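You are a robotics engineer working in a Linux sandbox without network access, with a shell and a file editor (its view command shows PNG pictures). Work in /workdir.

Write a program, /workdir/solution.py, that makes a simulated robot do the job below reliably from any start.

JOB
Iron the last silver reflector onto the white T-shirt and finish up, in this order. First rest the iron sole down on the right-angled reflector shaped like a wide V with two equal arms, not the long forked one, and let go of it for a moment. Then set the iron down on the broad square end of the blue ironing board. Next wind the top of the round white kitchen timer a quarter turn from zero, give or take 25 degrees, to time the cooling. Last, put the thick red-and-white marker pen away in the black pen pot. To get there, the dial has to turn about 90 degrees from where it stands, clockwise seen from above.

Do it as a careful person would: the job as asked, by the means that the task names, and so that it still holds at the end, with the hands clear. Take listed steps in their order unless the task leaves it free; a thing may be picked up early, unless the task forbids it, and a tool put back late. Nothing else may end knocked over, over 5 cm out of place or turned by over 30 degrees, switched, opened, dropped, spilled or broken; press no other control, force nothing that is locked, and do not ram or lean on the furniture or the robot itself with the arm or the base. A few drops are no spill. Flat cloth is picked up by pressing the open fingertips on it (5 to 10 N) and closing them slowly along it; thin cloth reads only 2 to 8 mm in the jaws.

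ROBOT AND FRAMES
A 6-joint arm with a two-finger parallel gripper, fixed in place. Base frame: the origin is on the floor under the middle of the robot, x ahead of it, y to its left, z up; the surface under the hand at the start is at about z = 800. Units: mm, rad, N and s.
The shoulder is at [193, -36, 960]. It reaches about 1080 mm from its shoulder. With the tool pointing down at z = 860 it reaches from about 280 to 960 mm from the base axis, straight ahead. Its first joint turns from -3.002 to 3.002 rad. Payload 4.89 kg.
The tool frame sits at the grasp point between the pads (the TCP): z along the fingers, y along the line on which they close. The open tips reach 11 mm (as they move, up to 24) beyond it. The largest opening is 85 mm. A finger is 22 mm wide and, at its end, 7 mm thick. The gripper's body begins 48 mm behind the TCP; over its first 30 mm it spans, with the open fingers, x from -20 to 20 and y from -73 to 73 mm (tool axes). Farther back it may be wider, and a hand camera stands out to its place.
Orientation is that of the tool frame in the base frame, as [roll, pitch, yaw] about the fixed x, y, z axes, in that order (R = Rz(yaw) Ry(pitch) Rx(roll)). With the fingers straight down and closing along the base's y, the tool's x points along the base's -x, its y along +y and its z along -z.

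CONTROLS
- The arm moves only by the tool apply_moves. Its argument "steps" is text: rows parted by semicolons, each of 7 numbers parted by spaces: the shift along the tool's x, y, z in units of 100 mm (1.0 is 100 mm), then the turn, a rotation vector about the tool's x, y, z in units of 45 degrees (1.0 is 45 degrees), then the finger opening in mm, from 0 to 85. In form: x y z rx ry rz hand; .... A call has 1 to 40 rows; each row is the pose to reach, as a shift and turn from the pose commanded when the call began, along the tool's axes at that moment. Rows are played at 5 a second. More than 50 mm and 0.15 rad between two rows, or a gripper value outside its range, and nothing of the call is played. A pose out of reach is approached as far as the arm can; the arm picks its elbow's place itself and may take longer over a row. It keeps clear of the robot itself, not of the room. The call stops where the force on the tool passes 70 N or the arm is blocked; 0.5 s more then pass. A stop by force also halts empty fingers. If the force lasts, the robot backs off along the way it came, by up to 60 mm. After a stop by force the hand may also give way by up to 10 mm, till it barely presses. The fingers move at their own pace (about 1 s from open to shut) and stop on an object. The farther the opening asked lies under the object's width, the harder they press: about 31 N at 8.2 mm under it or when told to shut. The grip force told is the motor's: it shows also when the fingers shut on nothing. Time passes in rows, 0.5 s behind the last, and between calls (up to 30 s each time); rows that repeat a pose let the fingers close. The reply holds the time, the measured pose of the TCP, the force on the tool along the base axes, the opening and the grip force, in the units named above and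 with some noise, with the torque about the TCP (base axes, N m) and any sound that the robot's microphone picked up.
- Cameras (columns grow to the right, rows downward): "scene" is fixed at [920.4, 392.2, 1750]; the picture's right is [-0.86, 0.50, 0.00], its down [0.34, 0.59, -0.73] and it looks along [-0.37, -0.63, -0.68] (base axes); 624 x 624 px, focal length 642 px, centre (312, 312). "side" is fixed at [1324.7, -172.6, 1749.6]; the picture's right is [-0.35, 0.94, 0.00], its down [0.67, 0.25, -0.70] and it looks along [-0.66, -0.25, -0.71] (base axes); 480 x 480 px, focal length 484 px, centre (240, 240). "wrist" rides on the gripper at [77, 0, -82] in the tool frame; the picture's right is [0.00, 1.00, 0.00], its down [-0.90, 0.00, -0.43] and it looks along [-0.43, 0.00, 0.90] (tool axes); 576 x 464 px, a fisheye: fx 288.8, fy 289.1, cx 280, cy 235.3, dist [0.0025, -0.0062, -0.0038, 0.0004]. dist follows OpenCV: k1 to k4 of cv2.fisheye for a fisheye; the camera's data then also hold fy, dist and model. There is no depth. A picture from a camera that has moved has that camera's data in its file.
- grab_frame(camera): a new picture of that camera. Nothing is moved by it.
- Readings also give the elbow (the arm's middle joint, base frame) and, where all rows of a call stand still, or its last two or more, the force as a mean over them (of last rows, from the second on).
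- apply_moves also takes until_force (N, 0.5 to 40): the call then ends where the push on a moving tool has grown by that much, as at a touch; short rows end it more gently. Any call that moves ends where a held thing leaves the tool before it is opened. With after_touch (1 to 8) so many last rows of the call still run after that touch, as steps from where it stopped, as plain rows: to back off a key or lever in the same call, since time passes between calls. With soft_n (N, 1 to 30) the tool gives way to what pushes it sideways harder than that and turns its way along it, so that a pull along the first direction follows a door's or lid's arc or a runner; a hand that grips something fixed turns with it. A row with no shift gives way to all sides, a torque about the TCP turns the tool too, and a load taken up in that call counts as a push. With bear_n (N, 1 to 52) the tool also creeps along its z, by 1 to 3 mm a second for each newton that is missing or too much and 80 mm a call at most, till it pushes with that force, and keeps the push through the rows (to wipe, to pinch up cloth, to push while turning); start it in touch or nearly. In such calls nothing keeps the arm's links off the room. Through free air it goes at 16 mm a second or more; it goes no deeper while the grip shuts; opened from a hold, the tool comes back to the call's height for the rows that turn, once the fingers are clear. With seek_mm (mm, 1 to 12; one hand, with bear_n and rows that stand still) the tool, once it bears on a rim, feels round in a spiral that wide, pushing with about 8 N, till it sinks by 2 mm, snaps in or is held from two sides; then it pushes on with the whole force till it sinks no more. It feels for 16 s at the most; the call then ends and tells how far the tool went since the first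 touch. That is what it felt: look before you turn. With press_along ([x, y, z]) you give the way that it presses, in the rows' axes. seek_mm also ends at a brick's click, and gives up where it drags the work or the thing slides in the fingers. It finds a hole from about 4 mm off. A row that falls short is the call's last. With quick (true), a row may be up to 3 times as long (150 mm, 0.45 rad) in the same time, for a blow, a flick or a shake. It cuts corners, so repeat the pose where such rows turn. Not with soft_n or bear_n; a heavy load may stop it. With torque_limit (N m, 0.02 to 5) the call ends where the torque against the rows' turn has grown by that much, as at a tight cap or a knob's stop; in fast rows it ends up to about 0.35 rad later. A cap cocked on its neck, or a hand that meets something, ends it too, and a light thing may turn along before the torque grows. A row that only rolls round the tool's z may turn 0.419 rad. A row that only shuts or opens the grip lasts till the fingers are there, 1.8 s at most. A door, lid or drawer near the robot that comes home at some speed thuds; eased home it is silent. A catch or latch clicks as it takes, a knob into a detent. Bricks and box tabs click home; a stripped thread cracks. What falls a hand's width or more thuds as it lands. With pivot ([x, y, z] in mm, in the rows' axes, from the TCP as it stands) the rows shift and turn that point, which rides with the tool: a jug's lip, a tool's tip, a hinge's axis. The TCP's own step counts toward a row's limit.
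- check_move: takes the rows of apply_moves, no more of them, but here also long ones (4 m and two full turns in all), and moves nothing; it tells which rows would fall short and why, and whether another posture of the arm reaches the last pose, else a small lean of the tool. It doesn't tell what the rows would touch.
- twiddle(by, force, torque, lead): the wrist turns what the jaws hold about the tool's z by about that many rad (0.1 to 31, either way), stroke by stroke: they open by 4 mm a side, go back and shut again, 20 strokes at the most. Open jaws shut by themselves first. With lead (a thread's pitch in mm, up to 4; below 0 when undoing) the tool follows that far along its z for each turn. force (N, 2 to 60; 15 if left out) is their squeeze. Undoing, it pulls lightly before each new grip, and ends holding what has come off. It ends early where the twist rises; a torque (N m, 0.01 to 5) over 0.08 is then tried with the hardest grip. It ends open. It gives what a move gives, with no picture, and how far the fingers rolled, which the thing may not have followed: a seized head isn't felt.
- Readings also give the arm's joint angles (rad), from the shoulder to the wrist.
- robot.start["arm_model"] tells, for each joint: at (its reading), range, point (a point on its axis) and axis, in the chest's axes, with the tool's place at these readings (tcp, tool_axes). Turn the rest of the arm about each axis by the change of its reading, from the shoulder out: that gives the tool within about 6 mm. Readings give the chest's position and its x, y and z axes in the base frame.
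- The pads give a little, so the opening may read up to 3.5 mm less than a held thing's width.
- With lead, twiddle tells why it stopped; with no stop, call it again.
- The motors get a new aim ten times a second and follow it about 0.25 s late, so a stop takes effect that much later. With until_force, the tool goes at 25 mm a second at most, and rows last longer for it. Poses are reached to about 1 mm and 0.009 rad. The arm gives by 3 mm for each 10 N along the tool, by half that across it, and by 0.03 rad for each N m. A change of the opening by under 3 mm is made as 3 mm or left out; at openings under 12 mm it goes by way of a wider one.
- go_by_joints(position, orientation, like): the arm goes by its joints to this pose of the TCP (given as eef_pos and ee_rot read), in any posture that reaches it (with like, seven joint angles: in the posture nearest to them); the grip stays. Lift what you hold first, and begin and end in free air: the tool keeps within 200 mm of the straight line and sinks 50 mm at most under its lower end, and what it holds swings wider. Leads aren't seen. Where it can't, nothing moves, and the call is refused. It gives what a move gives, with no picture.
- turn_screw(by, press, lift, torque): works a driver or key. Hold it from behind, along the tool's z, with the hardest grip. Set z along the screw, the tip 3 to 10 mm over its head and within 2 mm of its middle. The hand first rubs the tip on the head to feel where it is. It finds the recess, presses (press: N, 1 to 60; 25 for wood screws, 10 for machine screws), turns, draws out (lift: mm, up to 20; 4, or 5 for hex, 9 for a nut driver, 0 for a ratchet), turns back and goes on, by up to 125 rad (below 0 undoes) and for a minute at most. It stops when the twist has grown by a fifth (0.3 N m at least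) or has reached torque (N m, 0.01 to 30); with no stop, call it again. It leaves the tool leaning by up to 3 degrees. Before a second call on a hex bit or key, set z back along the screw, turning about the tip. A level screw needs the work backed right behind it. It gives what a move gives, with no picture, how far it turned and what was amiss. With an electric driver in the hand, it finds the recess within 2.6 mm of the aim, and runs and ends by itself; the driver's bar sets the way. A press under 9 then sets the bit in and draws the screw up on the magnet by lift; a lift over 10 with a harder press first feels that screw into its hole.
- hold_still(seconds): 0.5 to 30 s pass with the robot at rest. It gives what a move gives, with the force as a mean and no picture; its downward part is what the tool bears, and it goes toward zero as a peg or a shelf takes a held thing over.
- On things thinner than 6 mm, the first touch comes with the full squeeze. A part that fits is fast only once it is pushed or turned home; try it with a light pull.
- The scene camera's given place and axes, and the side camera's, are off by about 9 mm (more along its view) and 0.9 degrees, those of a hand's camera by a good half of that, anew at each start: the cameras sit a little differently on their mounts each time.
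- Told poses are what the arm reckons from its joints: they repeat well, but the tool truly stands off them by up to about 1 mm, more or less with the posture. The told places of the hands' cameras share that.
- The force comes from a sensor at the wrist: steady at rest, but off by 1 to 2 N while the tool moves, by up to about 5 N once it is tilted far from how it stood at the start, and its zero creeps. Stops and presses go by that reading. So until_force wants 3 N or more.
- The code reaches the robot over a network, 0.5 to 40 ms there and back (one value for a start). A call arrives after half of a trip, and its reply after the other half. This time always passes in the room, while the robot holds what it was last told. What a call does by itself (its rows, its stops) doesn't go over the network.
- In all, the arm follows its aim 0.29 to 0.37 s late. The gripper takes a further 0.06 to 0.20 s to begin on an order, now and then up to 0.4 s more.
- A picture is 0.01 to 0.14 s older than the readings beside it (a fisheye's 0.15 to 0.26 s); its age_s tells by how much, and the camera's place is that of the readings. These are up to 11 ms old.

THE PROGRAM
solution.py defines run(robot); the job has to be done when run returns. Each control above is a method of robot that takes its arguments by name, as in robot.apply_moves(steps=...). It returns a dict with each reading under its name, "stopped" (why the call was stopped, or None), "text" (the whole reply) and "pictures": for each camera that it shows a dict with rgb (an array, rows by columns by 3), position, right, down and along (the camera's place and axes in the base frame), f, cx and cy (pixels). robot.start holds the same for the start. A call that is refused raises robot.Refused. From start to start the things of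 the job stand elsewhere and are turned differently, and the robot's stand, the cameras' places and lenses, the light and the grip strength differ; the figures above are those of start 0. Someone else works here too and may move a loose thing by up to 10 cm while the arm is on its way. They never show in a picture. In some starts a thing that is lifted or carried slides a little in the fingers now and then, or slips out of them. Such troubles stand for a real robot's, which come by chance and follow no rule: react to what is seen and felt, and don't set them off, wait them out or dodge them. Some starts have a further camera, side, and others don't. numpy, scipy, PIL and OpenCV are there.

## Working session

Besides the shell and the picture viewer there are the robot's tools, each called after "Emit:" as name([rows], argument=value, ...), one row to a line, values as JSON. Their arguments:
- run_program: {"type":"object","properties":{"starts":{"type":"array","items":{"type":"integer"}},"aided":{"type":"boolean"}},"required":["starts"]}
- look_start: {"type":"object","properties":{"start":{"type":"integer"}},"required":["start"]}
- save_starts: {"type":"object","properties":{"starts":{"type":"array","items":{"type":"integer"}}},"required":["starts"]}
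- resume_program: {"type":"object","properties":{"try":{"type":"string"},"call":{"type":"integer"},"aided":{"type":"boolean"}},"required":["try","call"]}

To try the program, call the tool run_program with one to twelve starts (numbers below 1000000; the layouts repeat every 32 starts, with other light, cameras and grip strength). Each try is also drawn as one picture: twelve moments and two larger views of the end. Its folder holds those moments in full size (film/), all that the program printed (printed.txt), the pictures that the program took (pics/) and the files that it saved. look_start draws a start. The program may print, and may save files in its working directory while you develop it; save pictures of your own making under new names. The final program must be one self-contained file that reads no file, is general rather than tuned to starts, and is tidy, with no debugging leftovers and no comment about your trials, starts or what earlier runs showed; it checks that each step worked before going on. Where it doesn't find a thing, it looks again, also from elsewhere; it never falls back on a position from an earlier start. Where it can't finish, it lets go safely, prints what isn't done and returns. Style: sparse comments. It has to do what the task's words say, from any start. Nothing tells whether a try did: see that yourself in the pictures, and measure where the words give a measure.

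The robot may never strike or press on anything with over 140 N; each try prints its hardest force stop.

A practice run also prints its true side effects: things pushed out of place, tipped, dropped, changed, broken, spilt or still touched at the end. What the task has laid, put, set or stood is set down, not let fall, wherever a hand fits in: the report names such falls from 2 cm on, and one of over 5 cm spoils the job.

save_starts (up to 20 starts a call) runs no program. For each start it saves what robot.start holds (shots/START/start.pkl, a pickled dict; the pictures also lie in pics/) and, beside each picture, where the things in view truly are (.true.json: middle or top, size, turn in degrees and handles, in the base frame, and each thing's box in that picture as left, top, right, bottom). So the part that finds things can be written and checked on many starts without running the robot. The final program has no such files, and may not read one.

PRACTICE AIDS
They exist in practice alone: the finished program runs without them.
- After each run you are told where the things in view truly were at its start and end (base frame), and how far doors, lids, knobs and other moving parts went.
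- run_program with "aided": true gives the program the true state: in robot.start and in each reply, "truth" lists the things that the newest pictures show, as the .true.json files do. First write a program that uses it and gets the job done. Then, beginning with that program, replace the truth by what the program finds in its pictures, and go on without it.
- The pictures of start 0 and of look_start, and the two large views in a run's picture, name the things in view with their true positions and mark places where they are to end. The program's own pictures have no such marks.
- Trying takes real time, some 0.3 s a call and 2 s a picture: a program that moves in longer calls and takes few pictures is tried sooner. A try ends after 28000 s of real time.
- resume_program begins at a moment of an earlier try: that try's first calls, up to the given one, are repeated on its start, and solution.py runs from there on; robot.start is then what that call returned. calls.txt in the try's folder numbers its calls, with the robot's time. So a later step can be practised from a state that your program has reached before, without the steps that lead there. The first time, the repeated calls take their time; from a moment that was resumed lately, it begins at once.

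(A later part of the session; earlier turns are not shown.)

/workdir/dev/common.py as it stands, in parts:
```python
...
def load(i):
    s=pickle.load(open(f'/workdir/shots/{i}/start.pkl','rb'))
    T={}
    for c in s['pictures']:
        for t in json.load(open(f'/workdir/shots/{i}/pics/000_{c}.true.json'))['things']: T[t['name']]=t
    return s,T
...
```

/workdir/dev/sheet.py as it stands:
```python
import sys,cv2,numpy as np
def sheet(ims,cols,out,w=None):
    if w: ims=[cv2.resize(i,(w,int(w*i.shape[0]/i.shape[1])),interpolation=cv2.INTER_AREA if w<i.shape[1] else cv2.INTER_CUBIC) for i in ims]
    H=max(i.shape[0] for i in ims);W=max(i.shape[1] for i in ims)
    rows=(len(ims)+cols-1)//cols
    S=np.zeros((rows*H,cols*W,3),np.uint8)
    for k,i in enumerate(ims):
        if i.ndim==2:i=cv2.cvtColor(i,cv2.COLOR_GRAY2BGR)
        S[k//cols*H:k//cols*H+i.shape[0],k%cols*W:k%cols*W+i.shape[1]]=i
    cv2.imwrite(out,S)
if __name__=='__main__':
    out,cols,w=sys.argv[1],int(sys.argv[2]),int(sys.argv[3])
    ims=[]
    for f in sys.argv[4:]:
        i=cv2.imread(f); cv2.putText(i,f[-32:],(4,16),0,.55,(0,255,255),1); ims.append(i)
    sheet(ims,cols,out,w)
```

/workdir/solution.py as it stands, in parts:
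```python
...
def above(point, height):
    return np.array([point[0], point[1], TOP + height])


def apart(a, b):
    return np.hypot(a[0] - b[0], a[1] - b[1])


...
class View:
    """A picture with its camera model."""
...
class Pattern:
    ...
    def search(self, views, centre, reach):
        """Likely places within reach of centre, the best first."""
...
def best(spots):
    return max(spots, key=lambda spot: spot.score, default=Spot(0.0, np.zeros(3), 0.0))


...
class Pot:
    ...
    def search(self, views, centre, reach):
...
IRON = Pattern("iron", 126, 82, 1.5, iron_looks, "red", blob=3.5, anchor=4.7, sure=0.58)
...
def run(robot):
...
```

View /tmp/s416.png

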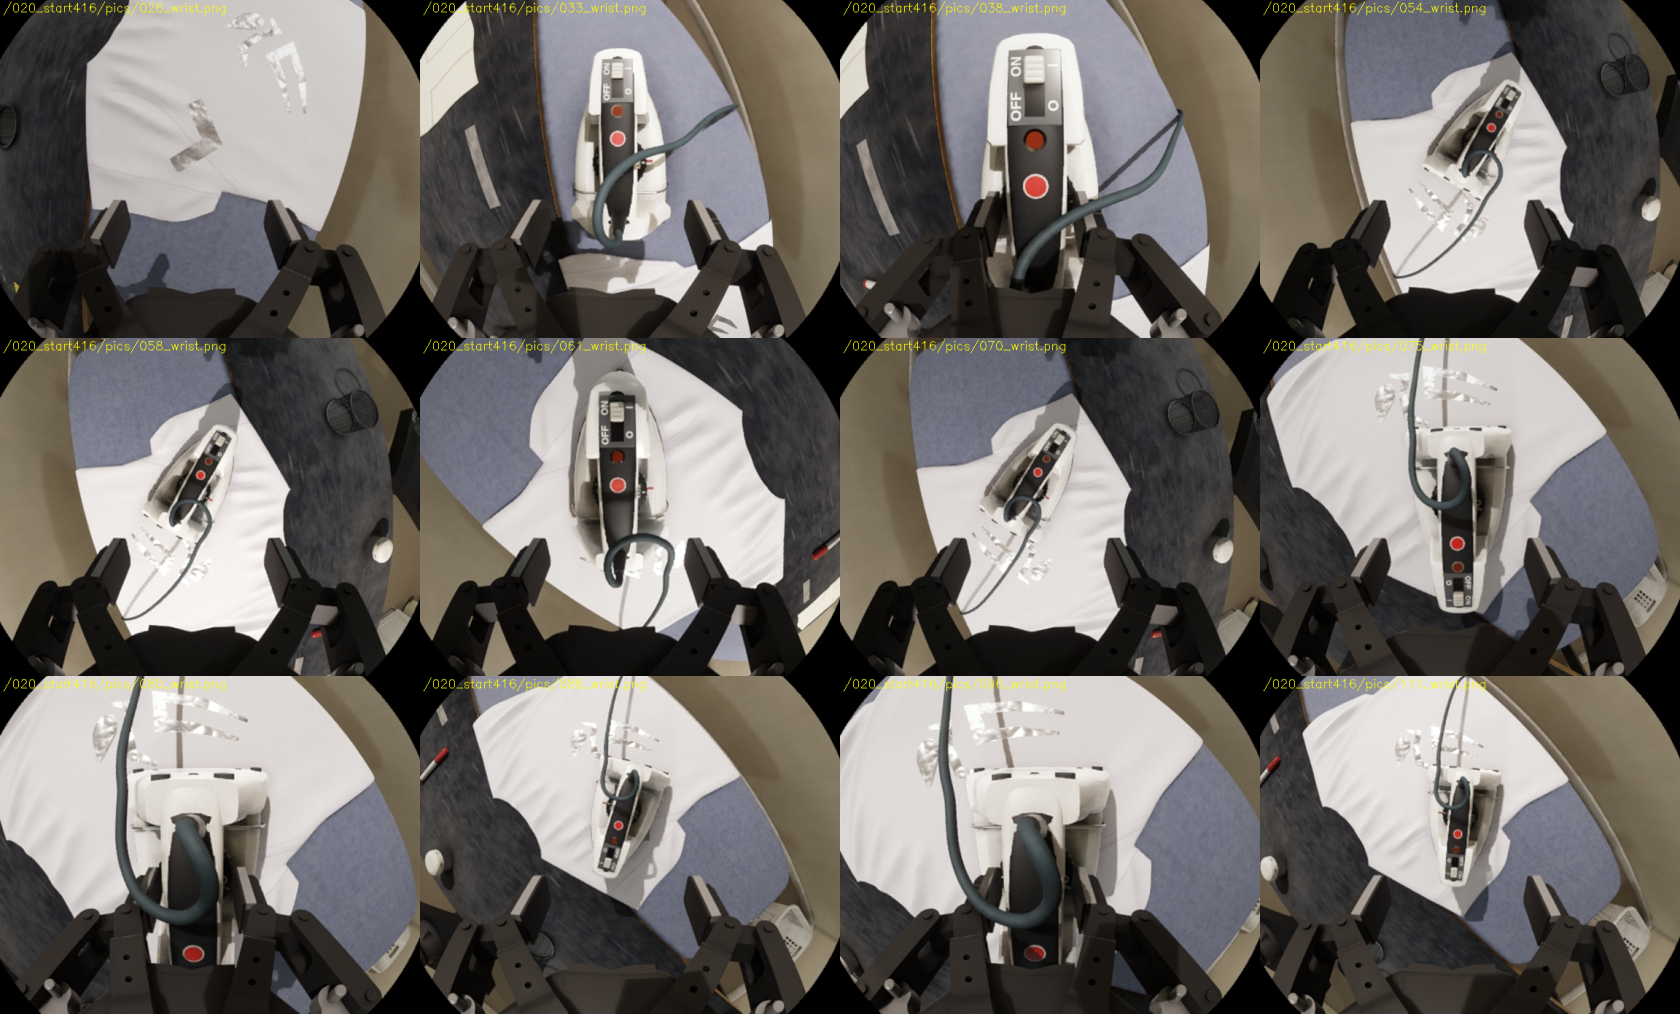

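```bash
cd /workdir && cat > dev/rest.py <<'E'
import sys,glob,json,re,os,subprocess
import numpy as np
from PIL import Image
sys.path.insert(0,'/workdir')
import solution as S
# usage: rest.py prefix start:x,y ...
pre=sys.argv[1]; files=[]
for a in sys.argv[2:]:
    st,xy=a.split(':'); c=np.array(list(map(float,xy.split(','))))
    d=f'runs/{pre}_start{st}/pics'
    got=[]
    for f in sorted(glob.glob(d+'/*_wrist.png'))[7:]:
        pic=json.load(open(f[:-3]+'json'))
        if S.apart(pic['position'],c)>170 or pic['position'][2]<1165: continue
        pic['rgb']=np.array(Image.open(f).convert('RGB'))
        s=S.best(S.IRON.search([S.View(pic)],S.above(c,0),100))
        if s.score>.55 and S.apart(s.pos,c)<90: got.append((f,round(S.apart(s.pos,c),1)))
    print(st,[(os.path.basename(f)[:3],float(x)) for f,x in got])
    if got: files.append(got[-1][0])
subprocess.run(['python','dev/sheet.py','/tmp/rest.png','4','400',*files])
E
python dev/rest.py 020 101:765,-80 206:520,-633 311:765,-30 416:485,-668 521:520,-633 626:520,-633 731:765,-30 836:765,-30 941:815,-280 1046:555,-598 1151:765,-130 1256:520,-633
```

```text
101 [('054', 9.2)]
206 [('055', 9.0)]
311 [('055', 8.7)]
416 [('054', 21.3), ('058', 22.4), ('070', 18.3), ('088', 34.5), ('111', 4.5)]
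521 [('053', 5.4), ('070', 4.4)]
626 [('054', 6.7)]
731 [('056', 10.1)]
836 [('052', 9.4)]
941 [('053', 7.2)]
1046 [('053', 6.5)]
1151 [('055', 5.4)]
1256 [('054', 8.6)]
```

View /tmp/rest.png

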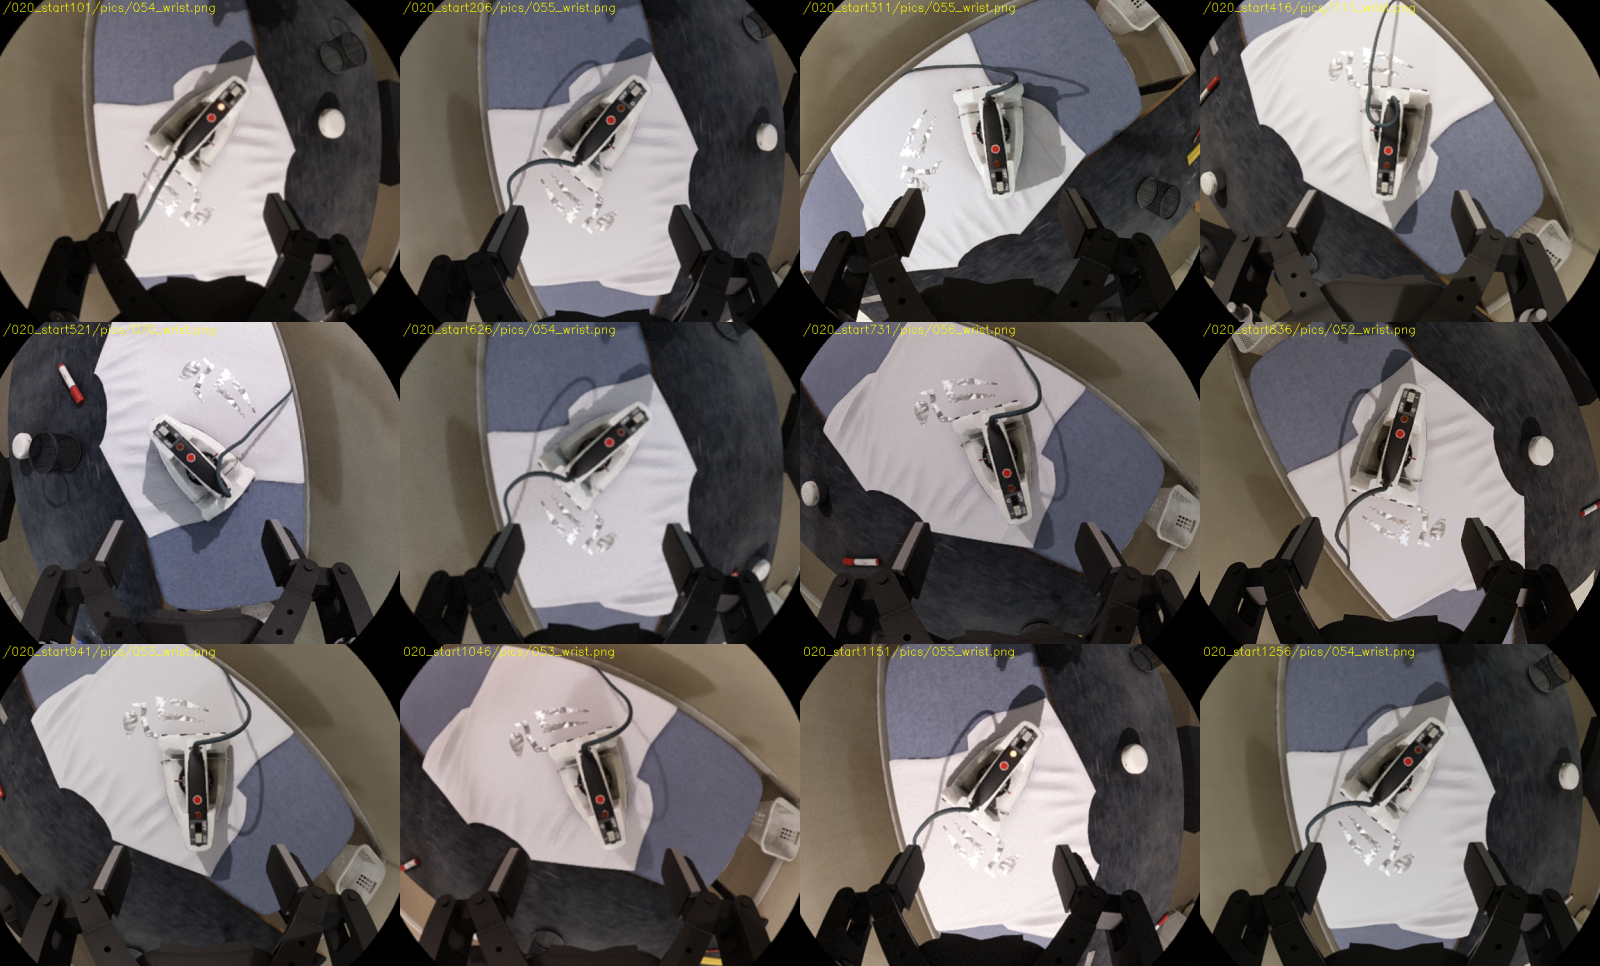

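```bash
cd /workdir && sed -n 108,156p runs/020_start521/calls.txt | tr '\n' ';'; P=runs/020_start521/pics; python dev/sheet.py /tmp/s521.png 4 420 $(ls $P/*_wrist.png | tail -12)
```

```text
108 218.4 s apply_moves;109 218.4 s check_move;110 221.1 s apply_moves;111 221.1 s grab_frame;112 221.2 s check_move;113 225.7 s apply_moves;114 225.7 s grab_frame;115 229.6 s check_move;116 232.3 s apply_moves;117 232.3 s grab_frame;118 232.5 s check_move;119 241.2 s apply_moves;120 243.6 s apply_moves;121 243.6 s grab_frame;122 245.5 s apply_moves;123 249.5 s apply_moves;124 250.4 s apply_moves;125 252.3 s apply_moves;126 254.3 s apply_moves;127 256.2 s apply_moves;128 256.3 s check_move;129 259.1 s apply_moves;130 259.2 s grab_frame;131 259.4 s check_move;132 261.3 s apply_moves;133 261.3 s grab_frame;134 261.5 s check_move;135 264.6 s apply_moves;136 264.6 s grab_frame;137 266.5 s apply_moves;138 270.3 s apply_moves;139 271.1 s apply_moves;140 273.2 s apply_moves;141 274.7 s apply_moves;142 274.7 s check_move;143 280.6 s apply_moves;144 280.6 s grab_frame;145 285.5 s apply_moves;146 290.3 s apply_moves;147 290.3 s grab_frame;148 292.2 s apply_moves;149 294.1 s apply_moves;150 294.1 s check_move;151 298.6 s apply_moves;152 298.6 s grab_frame;153 298.7 s grab_frame;154 298.8 s check_move;155 301.7 s apply_moves;156 301.7 s grab_frame;
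```

View /tmp/s521.png

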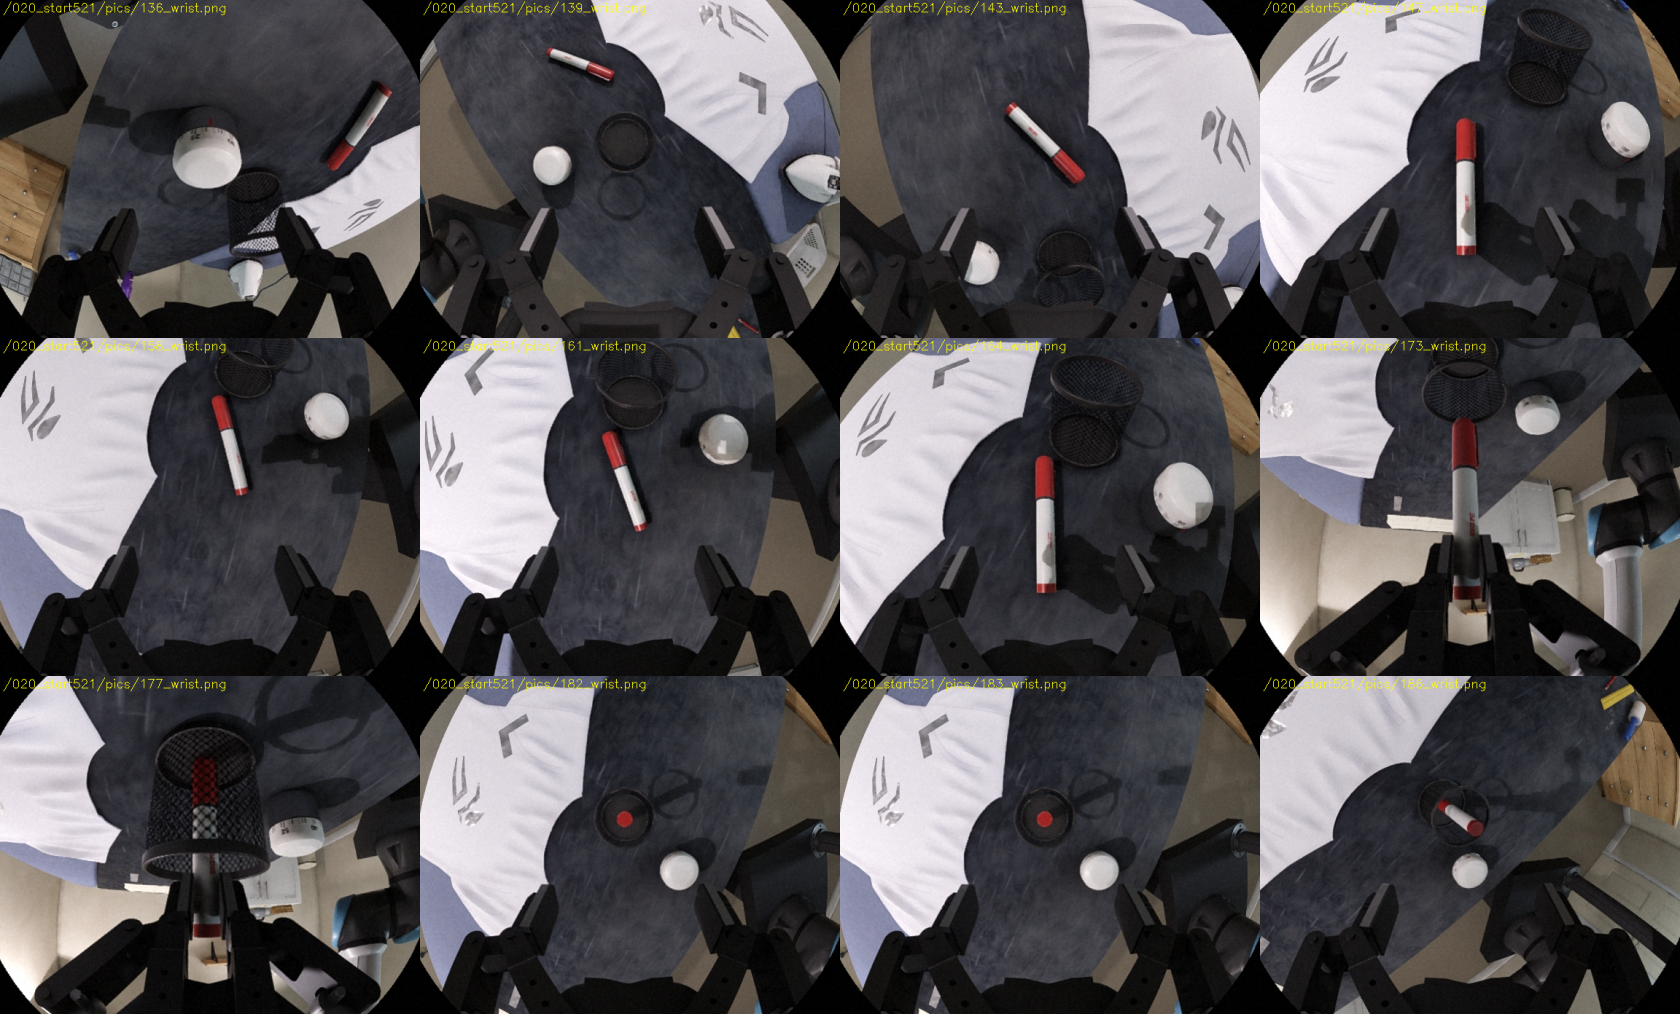

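Emit:
run_program(starts=[3201,6402,9603,12806,16007,19210,22411,25612,28815,32016])

```text
start 3201: the program ran to its end; ended at 277 s after 138 calls; force stops 0; side effects: none; picture: runs/021_start3201/film.png
truly, at the start (base frame, mm): iron middle [1035.0, -225.0, 872.0], turned 10.0 degrees; chevron reflector middle [520.0, -633.0, 803.0], its own corners [[528.0, -587.0, 804.0], [475.0, -641.0, 805.0], [546.0, -659.0, 802.0], [546.0, -659.0, 802.0]], 100% lying open; ironing board square end top [389.0, -841.0, 800.0], turned -135.0 degrees; dial middle [557.0, -248.0, 848.0], turned to 0.0 degrees (shut 0.0, open 355.0); laundry marker middle [612.0, 57.0, 809.0], turned 84.0 degrees; pen pot middle [207.0, -304.0, 849.0], turned -129.0 degrees
truly, at the end (base frame, mm): iron middle [377.0, -830.0, 872.0], turned 91.0 degrees; chevron reflector middle [520.0, -633.0, 802.0], its own corners [[528.0, -587.0, 802.0], [474.0, -641.0, 802.0], [546.0, -659.0, 802.0], [546.0, -659.0, 802.0]], 100% lying open; ironing board square end top [389.0, -841.0, 800.0], turned -135.0 degrees; dial middle [558.0, -249.0, 848.0], turned to 84.5 degrees (shut 0.0, open 355.0); laundry marker middle [206.0, -305.0, 872.0], turned -174.0 degrees; pen pot middle [207.0, -304.0, 849.0], turned -129.0 degrees; kitchen timer middle [558.0, -249.0, 817.0], turned 65.0 degrees
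truly, parts that move: dial turns from 0 (shut) to 355 (open) degrees: 0 at the start, 0 to 91.7 on the way, 84.5 at the end; iron heat dial turns from 0 (shut) to 270 (open) degrees: 200 at the start, 200 to 200 on the way, 200 at the end; iron power slider slides from 0 (shut) to 13 (open) mm: 13 at the start, 13 to 13 on the way, 13 at the end
Trouble: the fingers missed the iron's handle or caught its cord.
All done.

start 6402: the program ran to its end; ended at 243 s after 126 calls; force stops 0; side effects: none; picture: runs/021_start6402/film.png
truly, at the start (base frame, mm): iron middle [957.0, -354.0, 872.0], turned -140.0 degrees; chevron reflector middle [520.0, -633.0, 803.0], its own corners [[528.0, -588.0, 804.0], [474.0, -641.0, 805.0], [545.0, -659.0, 802.0], [545.0, -659.0, 802.0]], 100% lying open; ironing board square end top [389.0, -841.0, 800.0], turned -135.0 degrees; dial middle [342.0, -257.0, 848.0], turned to 0.0 degrees (shut 0.0, open 355.0); laundry marker middle [578.0, -30.0, 809.0], turned 22.0 degrees; pen pot middle [53.0, -490.0, 849.0], turned 100.0 degrees; kitchen timer middle [342.0, -257.0, 817.0], turned -75.0 degrees
truly, at the end (base frame, mm): iron middle [373.0, -829.0, 872.0], turned 111.0 degrees; chevron reflector middle [520.0, -633.0, 802.0], its own corners [[528.0, -588.0, 804.0], [474.0, -641.0, 802.0], [545.0, -659.0, 802.0], [545.0, -659.0, 802.0]], 100% lying open; ironing board square end top [389.0, -841.0, 800.0], turned -135.0 degrees; dial middle [345.0, -256.0, 848.0], turned to 91.8 degrees (shut 0.0, open 355.0); laundry marker middle [50.0, -490.0, 872.0], turned 175.0 degrees; pen pot middle [53.0, -490.0, 849.0], turned 100.0 degrees; iron power slider middle [352.0, -776.0, 927.0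], slid to 13.0 (shut 0.0, open 13.0); kitchen timer middle [345.0, -256.0, 817.0], turned -75.0 degrees; iron heat dial middle [381.0, -848.0, 868.0], turned to 200.0 degrees (shut 0.0, open 270.0)
truly, parts that move: dial turns from 0 (shut) to 355 (open) degrees: 0 at the start, 0 to 98.9 on the way, 91.8 at the end; iron power slider slides from 0 (shut) to 13 (open) mm: 13 at the start, 13 to 13 on the way, 13 at the end; iron heat dial turns from 0 (shut) to 270 (open) degrees: 200 at the start, 200 to 200 on the way, 200 at the end
All done.

start 9603: the program ran to its end; ended at 282 s after 150 calls; force stops 0; side effects: none; picture: runs/021_start9603/film.png
truly, at the start (base frame, mm): iron middle [892.0, 349.0, 873.0], turned -41.0 degrees; chevron reflector middle [765.0, -80.0, 803.0], its own corners [[739.0, -42.0, 804.0], [739.0, -118.0, 804.0], [801.0, -80.0, 802.0], [801.0, -80.0, 802.0]], 100% lying open; ironing board square end top [820.0, -320.0, 800.0], turned -90.0 degrees; dial middle [361.0, -27.0, 848.0], turned to 0.0 degrees (shut 0.0, open 355.0); laundry marker middle [483.0, 151.0, 809.0], turned -84.0 degrees; pen pot middle [508.0, -324.0, 849.0], turned 168.0 degrees; kitchen timer middle [361.0, -27.0, 817.0], turned 5.0 degrees
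truly, at the end (base frame, mm): iron middle [803.0, -312.0, 872.0], turned 158.0 degrees; chevron reflector middle [765.0, -80.0, 802.0], its own corners [[738.0, -42.0, 803.0], [738.0, -118.0, 802.0], [801.0, -80.0, 802.0], [801.0, -80.0, 802.0]], 100% lying open; ironing board square end top [820.0, -320.0, 800.0], turned -90.0 degrees; dial middle [365.0, -25.0, 848.0], turned to 89.5 degrees (shut 0.0, open 355.0); laundry marker middle [506.0, -328.0, 872.0], turned -75.0 degrees; pen pot middle [508.0, -324.0, 849.0], turned 168.0 degrees; iron power slider middle [751.0, -290.0, 927.0], slid to 13.0 (shut 0.0, open 13.0); iron heat dial middle [823.0, -320.0, 868.0], turned to 200.0 degrees (shut 0.0, open 270.0); kitchen timer middle [365.0, -25.0, 817.0], turned 5.0 degrees
truly, parts that move: dial turns from 0 (shut) to 355 (open) degrees: 0 at the start, 0 to 99.6 on the way, 89.5 at the end; iron heat dial turns from 0 (shut) to 270 (open) degrees: 200 at the start, 200 to 200 on the way, 200 at the end; iron power slider slides from 0 (shut) to 13 (open) mm: 13 at the start, 13 to 13 on the way, 13 at the end
Trouble: a move was cut short.
All done.

start 12806: the program ran to its end; ended at 291 s after 146 calls; force stops 0; side effects: none; picture: runs/021_start12806/film.png
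truly, at the start (base frame, mm): iron middle [796.0, 502.0, 872.0], turned -40.0 degrees; chevron reflector middle [765.0, -80.0, 803.0], its own corners [[739.0, -42.0, 804.0], [739.0, -118.0, 805.0], [801.0, -80.0, 802.0], [801.0, -80.0, 802.0]], 100% lying open; ironing board square end top [820.0, -320.0, 800.0], turned -90.0 degrees; dial middle [451.0, 270.0, 848.0], turned to 0.0 degrees (shut 0.0, open 355.0); laundry marker middle [320.0, 511.0, 809.0], turned -29.0 degrees; pen pot middle [547.0, -288.0, 849.0], turned -47.0 degrees; kitchen timer middle [451.0, 270.0, 817.0], turned 2.0 degrees
truly, at the end (base frame, mm): iron middle [805.0, -327.0, 872.0], turned 158.0 degrees; chevron reflector middle [765.0, -80.0, 802.0], its own corners [[739.0, -43.0, 803.0], [738.0, -118.0, 802.0], [802.0, -80.0, 802.0], [802.0, -80.0, 802.0]], 100% lying open; ironing board square end top [820.0, -320.0, 800.0], turned -90.0 degrees; dial middle [452.0, 274.0, 848.0], turned to 86.3 degrees (shut 0.0, open 355.0); laundry marker middle [548.0, -288.0, 872.0], turned -38.0 degrees; pen pot middle [547.0, -288.0, 849.0], turned -47.0 degrees; iron power slider middle [752.0, -305.0, 927.0], slid to 13.0 (shut 0.0, open 13.0); iron heat dial middle [824.0, -335.0, 868.0], turned to 200.0 degrees (shut 0.0, open 270.0)
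truly, parts that move: dial turns from 0 (shut) to 355 (open) degrees: 0 at the start, 0 to 94.4 on the way, 86.3 at the end; iron heat dial turns from 0 (shut) to 270 (open) degrees: 200 at the start, 200 to 200 on the way, 200 at the end; iron power slider slides from 0 (shut) to 13 (open) mm: 13 at the start, 13 to 13 on the way, 13 at the end
Trouble: the fingers missed the iron's handle or caught its cord.
All done.

start 16007: the program ran to its end; ended at 261 s after 130 calls; force stops 0; side effects: none; picture: runs/021_start16007/film.png
truly, at the start (base frame, mm): iron middle [997.0, -239.0, 872.0], turned 8.0 degrees; chevron reflector middle [379.0, -775.0, 803.0], its own corners [[386.0, -729.0, 804.0], [333.0, -782.0, 805.0], [404.0, -800.0, 802.0], [404.0, -800.0, 802.0]], 100% lying open; ironing board square end top [248.0, -983.0, 800.0], turned -135.0 degrees; dial middle [182.0, -388.0, 848.0], turned to 0.0 degrees (shut 0.0, open 355.0); laundry marker middle [372.0, -296.0, 809.0], turned 155.0 degrees; pen pot middle [253.0, -547.0, 849.0], turned -120.0 degrees; reflector strip middle [693.0, -184.0, 800.0], its own corners [[738.0, -128.0, 800.0], [632.0, -220.0, 800.0], [648.0, -239.0, 800.0], [754.0, -147.0, 800.0]], 100% lying open; pressing cloth middle [786.0, 61.0, 801.0], its own corners [[751.0, 262.0, 801.0], [595.0, 101.0, 801.0], [821.0, -126.0, 801.0], [977.0, 35.0, 801.0]], 100% lying open
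truly, at the end (base frame, mm): iron middle [230.0, -973.0, 872.0], turned 100.0 degrees; chevron reflector middle [379.0, -775.0, 802.0], its own corners [[386.0, -729.0, 802.0], [333.0, -782.0, 802.0], [404.0, -800.0, 802.0], [404.0, -800.0, 802.0]], 100% lying open; ironing board square end top [248.0, -983.0, 800.0], turned -135.0 degrees; dial middle [185.0, -390.0, 848.0], turned to 91.8 degrees (shut 0.0, open 355.0); laundry marker middle [252.0, -546.0, 872.0], turned -103.0 degrees; pen pot middle [253.0, -547.0, 849.0], turned -120.0 degrees; kitchen timer middle [185.0, -390.0, 817.0], turned -110.0 degrees; iron power slider middle [220.0, -917.0, 927.0], slid to 13.0 (shut 0.0, open 13.0); drop-shaped reflector middle [522.0, -651.0, 802.0], its own corners [[530.0, -635.0, 802.0], [492.0, -649.0, 802.0], [526.0, -667.0, 802.0], [552.0, -650.0, 802.0]], 100% lying open; wavy reflector middle [527.0, -684.0, 802.0], its own corners [[565.0, -655.0, 802.0], [481.0, -714.0, 802.0], [486.0, -717.0, 802.0], [566.0, -688.0, 803.0]], 100% lying open; forked reflector middle [539.0, -755.0, 802.0], its own corners [[521.0, -712.0, 802.0], [521.0, -712.0, 802.0], [534.0, -813.0, 802.0], [576.0, -706.0, 802.0]], 100% lying open; t-shirt middle [535.0, -737.0, 781.0], its own corners [[629.0, -398.0, 803.0], [187.0, -791.0, 803.0], [503.0, -1003.0, 597.0], [728.0, -843.0, 613.0]], 67% lying open
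truly, parts that move: dial turns from 0 (shut) to 355 (open) degrees: 0 at the start, 0 to 98.1 on the way, 91.8 at the end; iron heat dial turns from 0 (shut) to 270 (open) degrees: 200 at the start, 200 to 200 on the way, 200 at the end; iron power slider slides from 0 (shut) to 13 (open) mm: 13 at the start, 13 to 13 on the way, 13 at the end
All done.

start 19210: the program ran to its end; ended at 264 s after 126 calls; force stops 0; side effects: none; picture: runs/021_start19210/film.png
truly, at the start (base frame, mm): iron middle [879.0, -340.0, 872.0], turned -39.0 degrees; chevron reflector middle [520.0, -704.0, 803.0], its own corners [[528.0, -658.0, 804.0], [475.0, -711.0, 805.0], [546.0, -729.0, 802.0], [546.0, -729.0, 802.0]], 100% lying open; ironing board square end top [389.0, -912.0, 800.0], turned -135.0 degrees; dial middle [375.0, -320.0, 848.0], turned to 0.0 degrees (shut 0.0, open 355.0); laundry marker middle [547.0, -90.0, 809.0], turned 119.0 degrees; pen pot middle [67.0, -674.0, 849.0], turned 82.0 degrees
truly, at the end (base frame, mm): iron middle [391.0, -895.0, 872.0], turned 111.0 degrees; chevron reflector middle [520.0, -704.0, 802.0], its own corners [[528.0, -658.0, 803.0], [474.0, -711.0, 802.0], [545.0, -729.0, 802.0], [545.0, -729.0, 802.0]], 100% lying open; ironing board square end top [389.0, -912.0, 800.0], turned -135.0 degrees; dial middle [379.0, -319.0, 848.0], turned to 86.5 degrees (shut 0.0, open 355.0); laundry marker middle [67.0, -676.0, 872.0], turned -162.0 degrees; pen pot middle [67.0, -674.0, 849.0], turned 82.0 degrees; pencil middle [-113.0, -919.0, 804.0], turned -126.0 degrees; iron heat dial middle [398.0, -915.0, 868.0], turned to 200.0 degrees (shut 0.0, open 270.0); ruler middle [-170.0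, -891.0, 801.0], turned -139.0 degrees
truly, parts that move: dial turns from 0 (shut) to 355 (open) degrees: 0 at the start, 0 to 94.4 on the way, 86.5 at the end; iron heat dial turns from 0 (shut) to 270 (open) degrees: 200 at the start, 200 to 200 on the way, 200 at the end; iron power slider slides from 0 (shut) to 13 (open) mm: 13 at the start, 13 to 13 on the way, 13 at the end
All done.

start 22411: the program ran to its end; ended at 219 s after 117 calls; force stops 0; side effects: none; picture: runs/021_start22411/film.png
truly, at the start (base frame, mm): iron middle [1010.0, -224.0, 872.0], turned -131.0 degrees; chevron reflector middle [520.0, -704.0, 803.0], its own corners [[528.0, -658.0, 804.0], [475.0, -711.0, 805.0], [546.0, -729.0, 802.0], [546.0, -729.0, 802.0]], 100% lying open; ironing board square end top [389.0, -912.0, 800.0], turned -135.0 degrees; dial middle [428.0, -459.0, 848.0], turned to 0.0 degrees (shut 0.0, open 355.0); laundry marker middle [420.0, -163.0, 809.0], turned 0.0 degrees; pen pot middle [248.0, -534.0, 849.0], turned 112.0 degrees
truly, at the end (base frame, mm): iron middle [371.0, -902.0, 872.0], turned 110.0 degrees; chevron reflector middle [520.0, -704.0, 802.0], its own corners [[528.0, -658.0, 803.0], [474.0, -711.0, 802.0], [546.0, -729.0, 802.0], [546.0, -729.0, 802.0]], 100% lying open; ironing board square end top [389.0, -912.0, 800.0], turned -135.0 degrees; dial middle [426.0, -458.0, 848.0], turned to 90.6 degrees (shut 0.0, open 355.0); laundry marker middle [244.0, -537.0, 872.0], turned 164.0 degrees; pen pot middle [248.0, -534.0, 849.0], turned 112.0 degrees; kitchen timer middle [426.0, -458.0, 817.0], turned 45.0 degrees; iron power slider middle [351.0, -848.0, 927.0], slid to 13.0 (shut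 0.0, open 13.0); iron heat dial middle [378.0, -922.0, 868.0], turned to 200.0 degrees (shut 0.0, open 270.0)
truly, parts that move: dial turns from 0 (shut) to 355 (open) degrees: 0 at the start, 0 to 97 on the way, 90.6 at the end; iron power slider slides from 0 (shut) to 13 (open) mm: 13 at the start, 13 to 13 on the way, 13 at the end; iron heat dial turns from 0 (shut) to 270 (open) degrees: 200 at the start, 200 to 200 on the way, 200 at the end
All done.

start 25612: the program ran to its end; ended at 277 s after 138 calls; force stops 0; side effects: none; picture: runs/021_start25612/film.png
truly, at the start (base frame, mm): iron middle [888.0, -336.0, 873.0], turned 44.0 degrees; chevron reflector middle [520.0, -704.0, 803.0], its own corners [[528.0, -658.0, 804.0], [475.0, -711.0, 805.0], [546.0, -729.0, 802.0], [546.0, -729.0, 802.0]], 100% lying open; ironing board square end top [389.0, -912.0, 800.0], turned -135.0 degrees; dial middle [231.0, -356.0, 848.0], turned to 0.0 degrees (shut 0.0, open 355.0); laundry marker middle [542.0, -122.0, 809.0], turned 107.0 degrees; pen pot middle [196.0, -501.0, 849.0], turned 25.0 degrees; kitchen timer middle [231.0, -356.0, 817.0], turned -74.0 degrees
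truly, at the end (base frame, mm): iron middle [381.0, -897.0, 872.0], turned 111.0 degrees; chevron reflector middle [520.0, -704.0, 802.0], its own corners [[528.0, -658.0, 803.0], [475.0, -711.0, 802.0], [546.0, -729.0, 802.0], [546.0, -729.0, 802.0]], 100% lying open; ironing board square end top [389.0, -912.0, 800.0], turned -135.0 degrees; dial middle [234.0, -358.0, 848.0], turned to 83.7 degrees (shut 0.0, open 355.0); laundry marker middle [193.0, -501.0, 872.0], turned -133.0 degrees; pen pot middle [196.0, -501.0, 849.0], turned 25.0 degrees; kitchen timer middle [234.0, -358.0, 817.0], turned -83.0 degrees; iron power slider middle [361.0, -844.0, 927.0], slid to 13.0 (shut 0.0, open 13.0); iron heat dial middle [389.0, -917.0, 868.0], turned to 200.0 degrees (shut 0.0, open 270.0)
truly, parts that move: dial turns from 0 (shut) to 355 (open) degrees: 0 at the start, 0 to 91.3 on the way, 83.7 at the end; iron power slider slides from 0 (shut) to 13 (open) mm: 13 at the start, 13 to 13 on the way, 13 at the end; iron heat dial turns from 0 (shut) to 270 (open) degrees: 200 at the start, 200 to 200 on the way, 200 at the end
Trouble: the marker is no longer where it was.
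All done.

start 28815: the program ran to its end; ended at 240 s after 118 calls; force stops 0; side effects: none; picture: runs/021_start28815/film.png
truly, at the start (base frame, mm): iron middle [728.0, 377.0, 872.0], turned -69.0 degrees; chevron reflector middle [715.0, -380.0, 803.0], its own corners [[689.0, -342.0, 804.0], [688.0, -418.0, 805.0], [751.0, -380.0, 802.0], [751.0, -380.0, 802.0]], 100% lying open; ironing board square end top [770.0, -620.0, 800.0], turned -90.0 degrees; dial middle [229.0, -203.0, 848.0], turned to 0.0 degrees (shut 0.0, open 355.0); laundry marker middle [439.0, -140.0, 809.0], turned -172.0 degrees; pen pot middle [249.0, -427.0, 849.0], turned 130.0 degrees; drop-shaped reflector middle [729.0, -191.0, 802.0], its own corners [[723.0, -175.0, 802.0], [707.0, -211.0, 802.0], [743.0, -200.0, 802.0], [749.0, -169.0, 802.0]], 100% lying open; wavy reflector middle [756.0, -210.0, 802.0], its own corners [[762.0, -164.0, 802.0], [745.0, -265.0, 802.0], [750.0, -263.0, 802.0], [786.0, -186.0, 802.0]], 100% lying open; forked reflector middle [814.0, -252.0, 802.0], its own corners [[772.0, -235.0, 802.0], [772.0, -235.0, 802.0], [852.0, -296.0, 802.0], [806.0, -192.0, 802.0]], 100% lying open
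truly, at the end (base frame, mm): iron middle [760.0, -623.0, 872.0], turned 139.0 degrees; chevron reflector middle [715.0, -380.0, 802.0], its own corners [[688.0, -343.0, 804.0], [688.0, -418.0, 802.0], [751.0, -380.0, 802.0], [751.0, -380.0, 802.0]], 100% lying open; ironing board square end top [770.0, -620.0, 800.0], turned -90.0 degrees; dial middle [226.0, -205.0, 848.0], turned to 92.7 degrees (shut 0.0, open 355.0); laundry marker middle [244.0, -430.0, 872.0], turned -145.0 degrees; pen pot middle [249.0, -427.0, 849.0], turned 130.0 degrees; kitchen timer middle [226.0, -205.0, 817.0], turned 82.0 degrees
truly, parts that move: dial turns from 0 (shut) to 355 (open) degrees: 0 at the start, 0 to 99.4 on the way, 92.7 at the end; iron power slider slides from 0 (shut) to 13 (open) mm: 13 at the start, 13 to 13 on the way, 13 at the end; iron heat dial turns from 0 (shut) to 270 (open) degrees: 200 at the start, 200 to 200 on the way, 200 at the end
All done.

start 32016: the program ran to its end; ended at 275 s after 147 calls; force stops 0; side effects: none; picture: runs/021_start32016/film.png
truly, at the start (base frame, mm): iron middle [796.0, 468.0, 873.0], turned -104.0 degrees; chevron reflector middle [765.0, -30.0, 803.0], its own corners [[739.0, 8.0, 804.0], [739.0, -68.0, 805.0], [801.0, -30.0, 802.0], [801.0, -30.0, 802.0]], 100% lying open; ironing board square end top [820.0, -270.0, 800.0], turned -90.0 degrees; dial middle [271.0, 295.0, 848.0], turned to 0.0 degrees (shut 0.0, open 355.0); laundry marker middle [334.0, 458.0, 809.0], turned -92.0 degrees; pen pot middle [384.0, 30.0, 849.0], turned -49.0 degrees
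truly, at the end (base frame, mm): iron middle [804.0, -271.0, 872.0], turned 161.0 degrees; chevron reflector middle [765.0, -30.0, 802.0], its own corners [[739.0, 7.0, 803.0], [739.0, -68.0, 802.0], [801.0, -30.0, 802.0], [801.0, -30.0, 802.0]], 100% lying open; ironing board square end top [820.0, -270.0, 800.0], turned -90.0 degrees; dial middle [272.0, 294.0, 848.0], turned to 89.1 degrees (shut 0.0, open 355.0); laundry marker middle [380.0, 34.0, 872.0], turned 103.0 degrees; pen pot middle [384.0, 30.0, 849.0], turned -49.0 degrees; kitchen timer middle [272.0, 294.0, 817.0], turned 140.0 degrees; drop-shaped reflector middle [779.0, 159.0, 802.0], its own corners [[773.0, 175.0, 802.0], [757.0, 139.0, 802.0], [793.0, 150.0, 802.0], [800.0, 181.0, 802.0]], 100% lying open; wavy reflector middle [806.0, 140.0, 802.0], its own corners [[812.0, 186.0, 802.0], [795.0, 85.0, 802.0], [800.0, 87.0, 802.0], [836.0, 164.0, 802.0]], 100% lying open
truly, parts that move: dial turns from 0 (shut) to 355 (open) degrees: 0 at the start, 0 to 96.9 on the way, 89.1 at the end; iron power slider slides from 0 (shut) to 13 (open) mm: 13 at the start, 13 to 13 on the way, 13 at the end; iron heat dial turns from 0 (shut) to 270 (open) degrees: 200 at the start, 200 to 200 on the way, 200 at the end
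Trouble: a move was cut short.
All done.
```

```bash
cd /workdir && python dev/rest.py 021 3201:520,-633 6402:520,-633 9603:765,-80 12806:765,-80 16007:379,-775 19210:520,-704 22411:520,-704 25612:520,-704 28815:715,-380 32016:765,-30; for s in 9603 32016; do echo $s; awk '{printf "%s:%s%s ", $1,$2,substr($4,1,1)}' runs/021_start$s/calls.txt; echo; done
```

```text
3201 [('054', 3.5), ('071', 1.9)]
6402 [('053', 2.9)]
9603 [('055', 8.0)]
12806 [('070', 3.7)]
16007 [('055', 16.4)]
19210 [('056', 16.3)]
22411 [('053', 3.1)]
25612 [('053', 15.6)]
28815 [('053', 11.2)]
32016 [('074', 9.7)]
9603
1:0.1g 2:0.1g 3:1.0c 4:5.3a 5:5.3g 6:5.4c 7:10.7a 8:10.7g 9:10.8c 10:14.2a 11:14.3g 12:14.3c 13:19.6a 14:19.6g 15:19.7c 16:24.6a 17:24.6g 18:39.3c 19:44.2a 20:44.2g 21:44.4c 22:49.3a 23:49.3g 24:49.6c 25:58.3a 26:60.2a 27:60.2g 28:62.0a 29:65.0a 30:65.9a 31:66.0g 32:67.7a 33:70.2a 34:76.1a 35:79.7a 36:80.9a 37:82.2a 38:85.2a 39:87.0a 40:89.0h 41:89.1c 42:91.2a 43:91.2g 44:91.5c 45:93.8a 46:93.8g 47:95.4a 48:98.7a 49:99.6a 50:99.6g 51:101.3a 52:104.0a 53:108.3a 54:112.5a 55:113.8a 56:115.1a 57:117.6a 58:119.5a 59:121.5h 60:121.6c 61:127.5a 62:127.5g 63:127.7c 64:131.0a 65:131.0g 66:131.2c 67:135.1a 68:135.1g 69:135.2c 70:138.3a 71:138.3g 72:138.4c 73:142.5a 74:142.5g 75:142.6c 76:149.4a 77:149.4g 78:149.5c 79:153.6a 80:153.6g 81:153.7c 82:157.2a 83:157.2g 84:161.0a 85:162.9a 86:164.8a 87:169.3a 88:171.2a 89:173.0a 90:174.3a 91:175.6a 92:181.9a 93:182.8a 94:184.9a 95:186.5a 96:186.6c 97:190.7a 98:190.7g 99:190.8c 100:194.1a 101:194.1g 102:197.6c 103:202.1a 104:202.1g 105:202.3c 106:211.0a 107:214.5a 108:214.5g 109:216.3a 110:220.2a 111:221.1a 112:223.0a 113:224.5a 114:224.5c 115:226.1a 116:228.1a 117:230.0a 118:230.1c 119:234.8a 120:234.8g 121:234.9g 122:235.0c 123:237.5a 124:237.5g 125:237.6c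 126:241.4a 127:241.5g 128:241.7c 129:245.1a 130:245.2g 131:247.0a 132:250.9a 133:251.8a 134:253.7a 135:255.2a 136:255.2c 137:260.9a 138:260.9g 139:265.6a 140:270.3a 141:270.4g 142:272.3a 143:274.2a 144:274.2c 145:278.9a 146:278.9g 147:279.1g 148:279.1c 149:282.0a 150:282.0g 
32016
1:0.0g 2:0.1g 3:1.0c 4:5.0a 5:5.0g 6:5.1c 7:10.3a 8:10.4g 9:10.4c 10:13.9a 11:13.9g 12:14.0c 13:19.0a 14:19.1g 15:19.1c 16:24.0a 17:24.0g 18:39.5c 19:44.3a 20:44.3g 21:44.6c 22:48.8a 23:48.8g 24:49.2c 25:51.4a 26:51.5g 27:53.1a 28:56.4a 29:57.2a 30:57.2g 31:59.1a 32:61.6a 33:63.7a 34:65.8a 35:67.6a 36:67.7c 37:70.3a 38:70.3g 39:70.6c 40:72.5a 41:72.5g 42:72.9c 43:80.9a 44:81.0g 45:82.6a 46:85.8a 47:86.7a 48:86.7g 49:88.4a 50:90.8a 51:95.7a 52:99.7a 53:100.9a 54:102.2a 55:105.1a 56:106.9a 57:109.0h 58:109.0c 59:112.2a 60:112.3g 61:112.6c 62:115.8a 63:115.8g 64:117.4a 65:120.5a 66:121.3a 67:121.3g 68:123.2a 69:125.8a 70:130.1a 71:134.3a 72:135.6a 73:136.8a 74:139.7a 75:141.5a 76:143.6h 77:143.7c 78:148.3a 79:148.3g 80:148.6c 81:151.8a 82:151.8g 83:152.0c 84:157.3a 85:157.3g 86:157.4c 87:159.9a 88:159.9g 89:160.0c 90:160.0c 91:160.1c 92:164.3a 93:164.3g 94:164.4c 95:171.4a 96:171.5g 97:171.6c 98:180.2a 99:181.8a 100:181.9g 101:182.0c 102:184.6a 103:184.7g 104:188.4a 105:190.3a 106:191.9a 107:196.3a 108:198.2a 109:200.0a 110:201.3a 111:202.5a 112:208.7a 113:209.6a 114:211.2a 115:212.8a 116:212.9c 117:215.5a 118:215.6g 119:215.7c 120:219.7a 121:219.7g 122:223.3c 123:228.7a 124:228.7g 125:228.9c 126:236.2a 127:236.2g 128:238.1a 129:242.1a 130:242.9a 131:244.8a 132:246.2a 133:246.3c 134:253.7a 135:253.7g 136:258.6a 137:263.3a 138:263.4g 139:265.2a 140:267.1a 141:267.1c 142:272.0a 143:272.0g 144:272.1g 145:272.2c 146:275.1a 147:275.1g 
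```

View /tmp/rest.png

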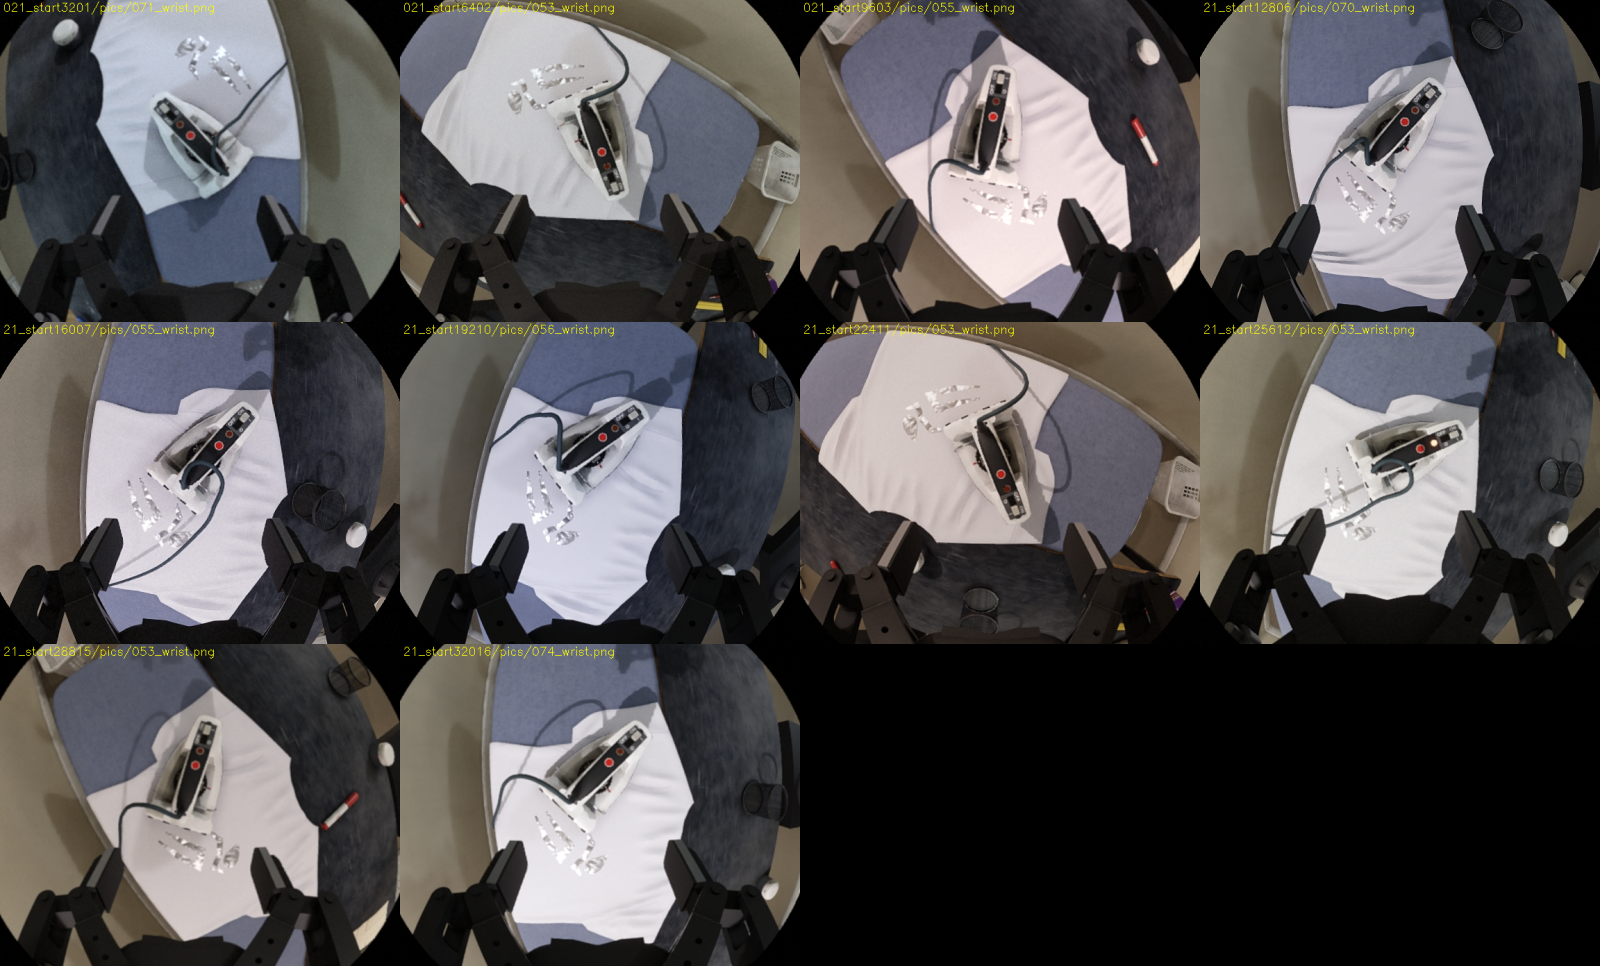

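```bash
cd /workdir && A=$(ls runs/021_start9603/pics/*_wrist.png | tail -12 | head -6); B=$(ls runs/021_start32016/pics/*_wrist.png | sed -n 8,13p); python dev/sheet.py /tmp/cut.png 6 290 $A $B
```

```text
(no output)
```

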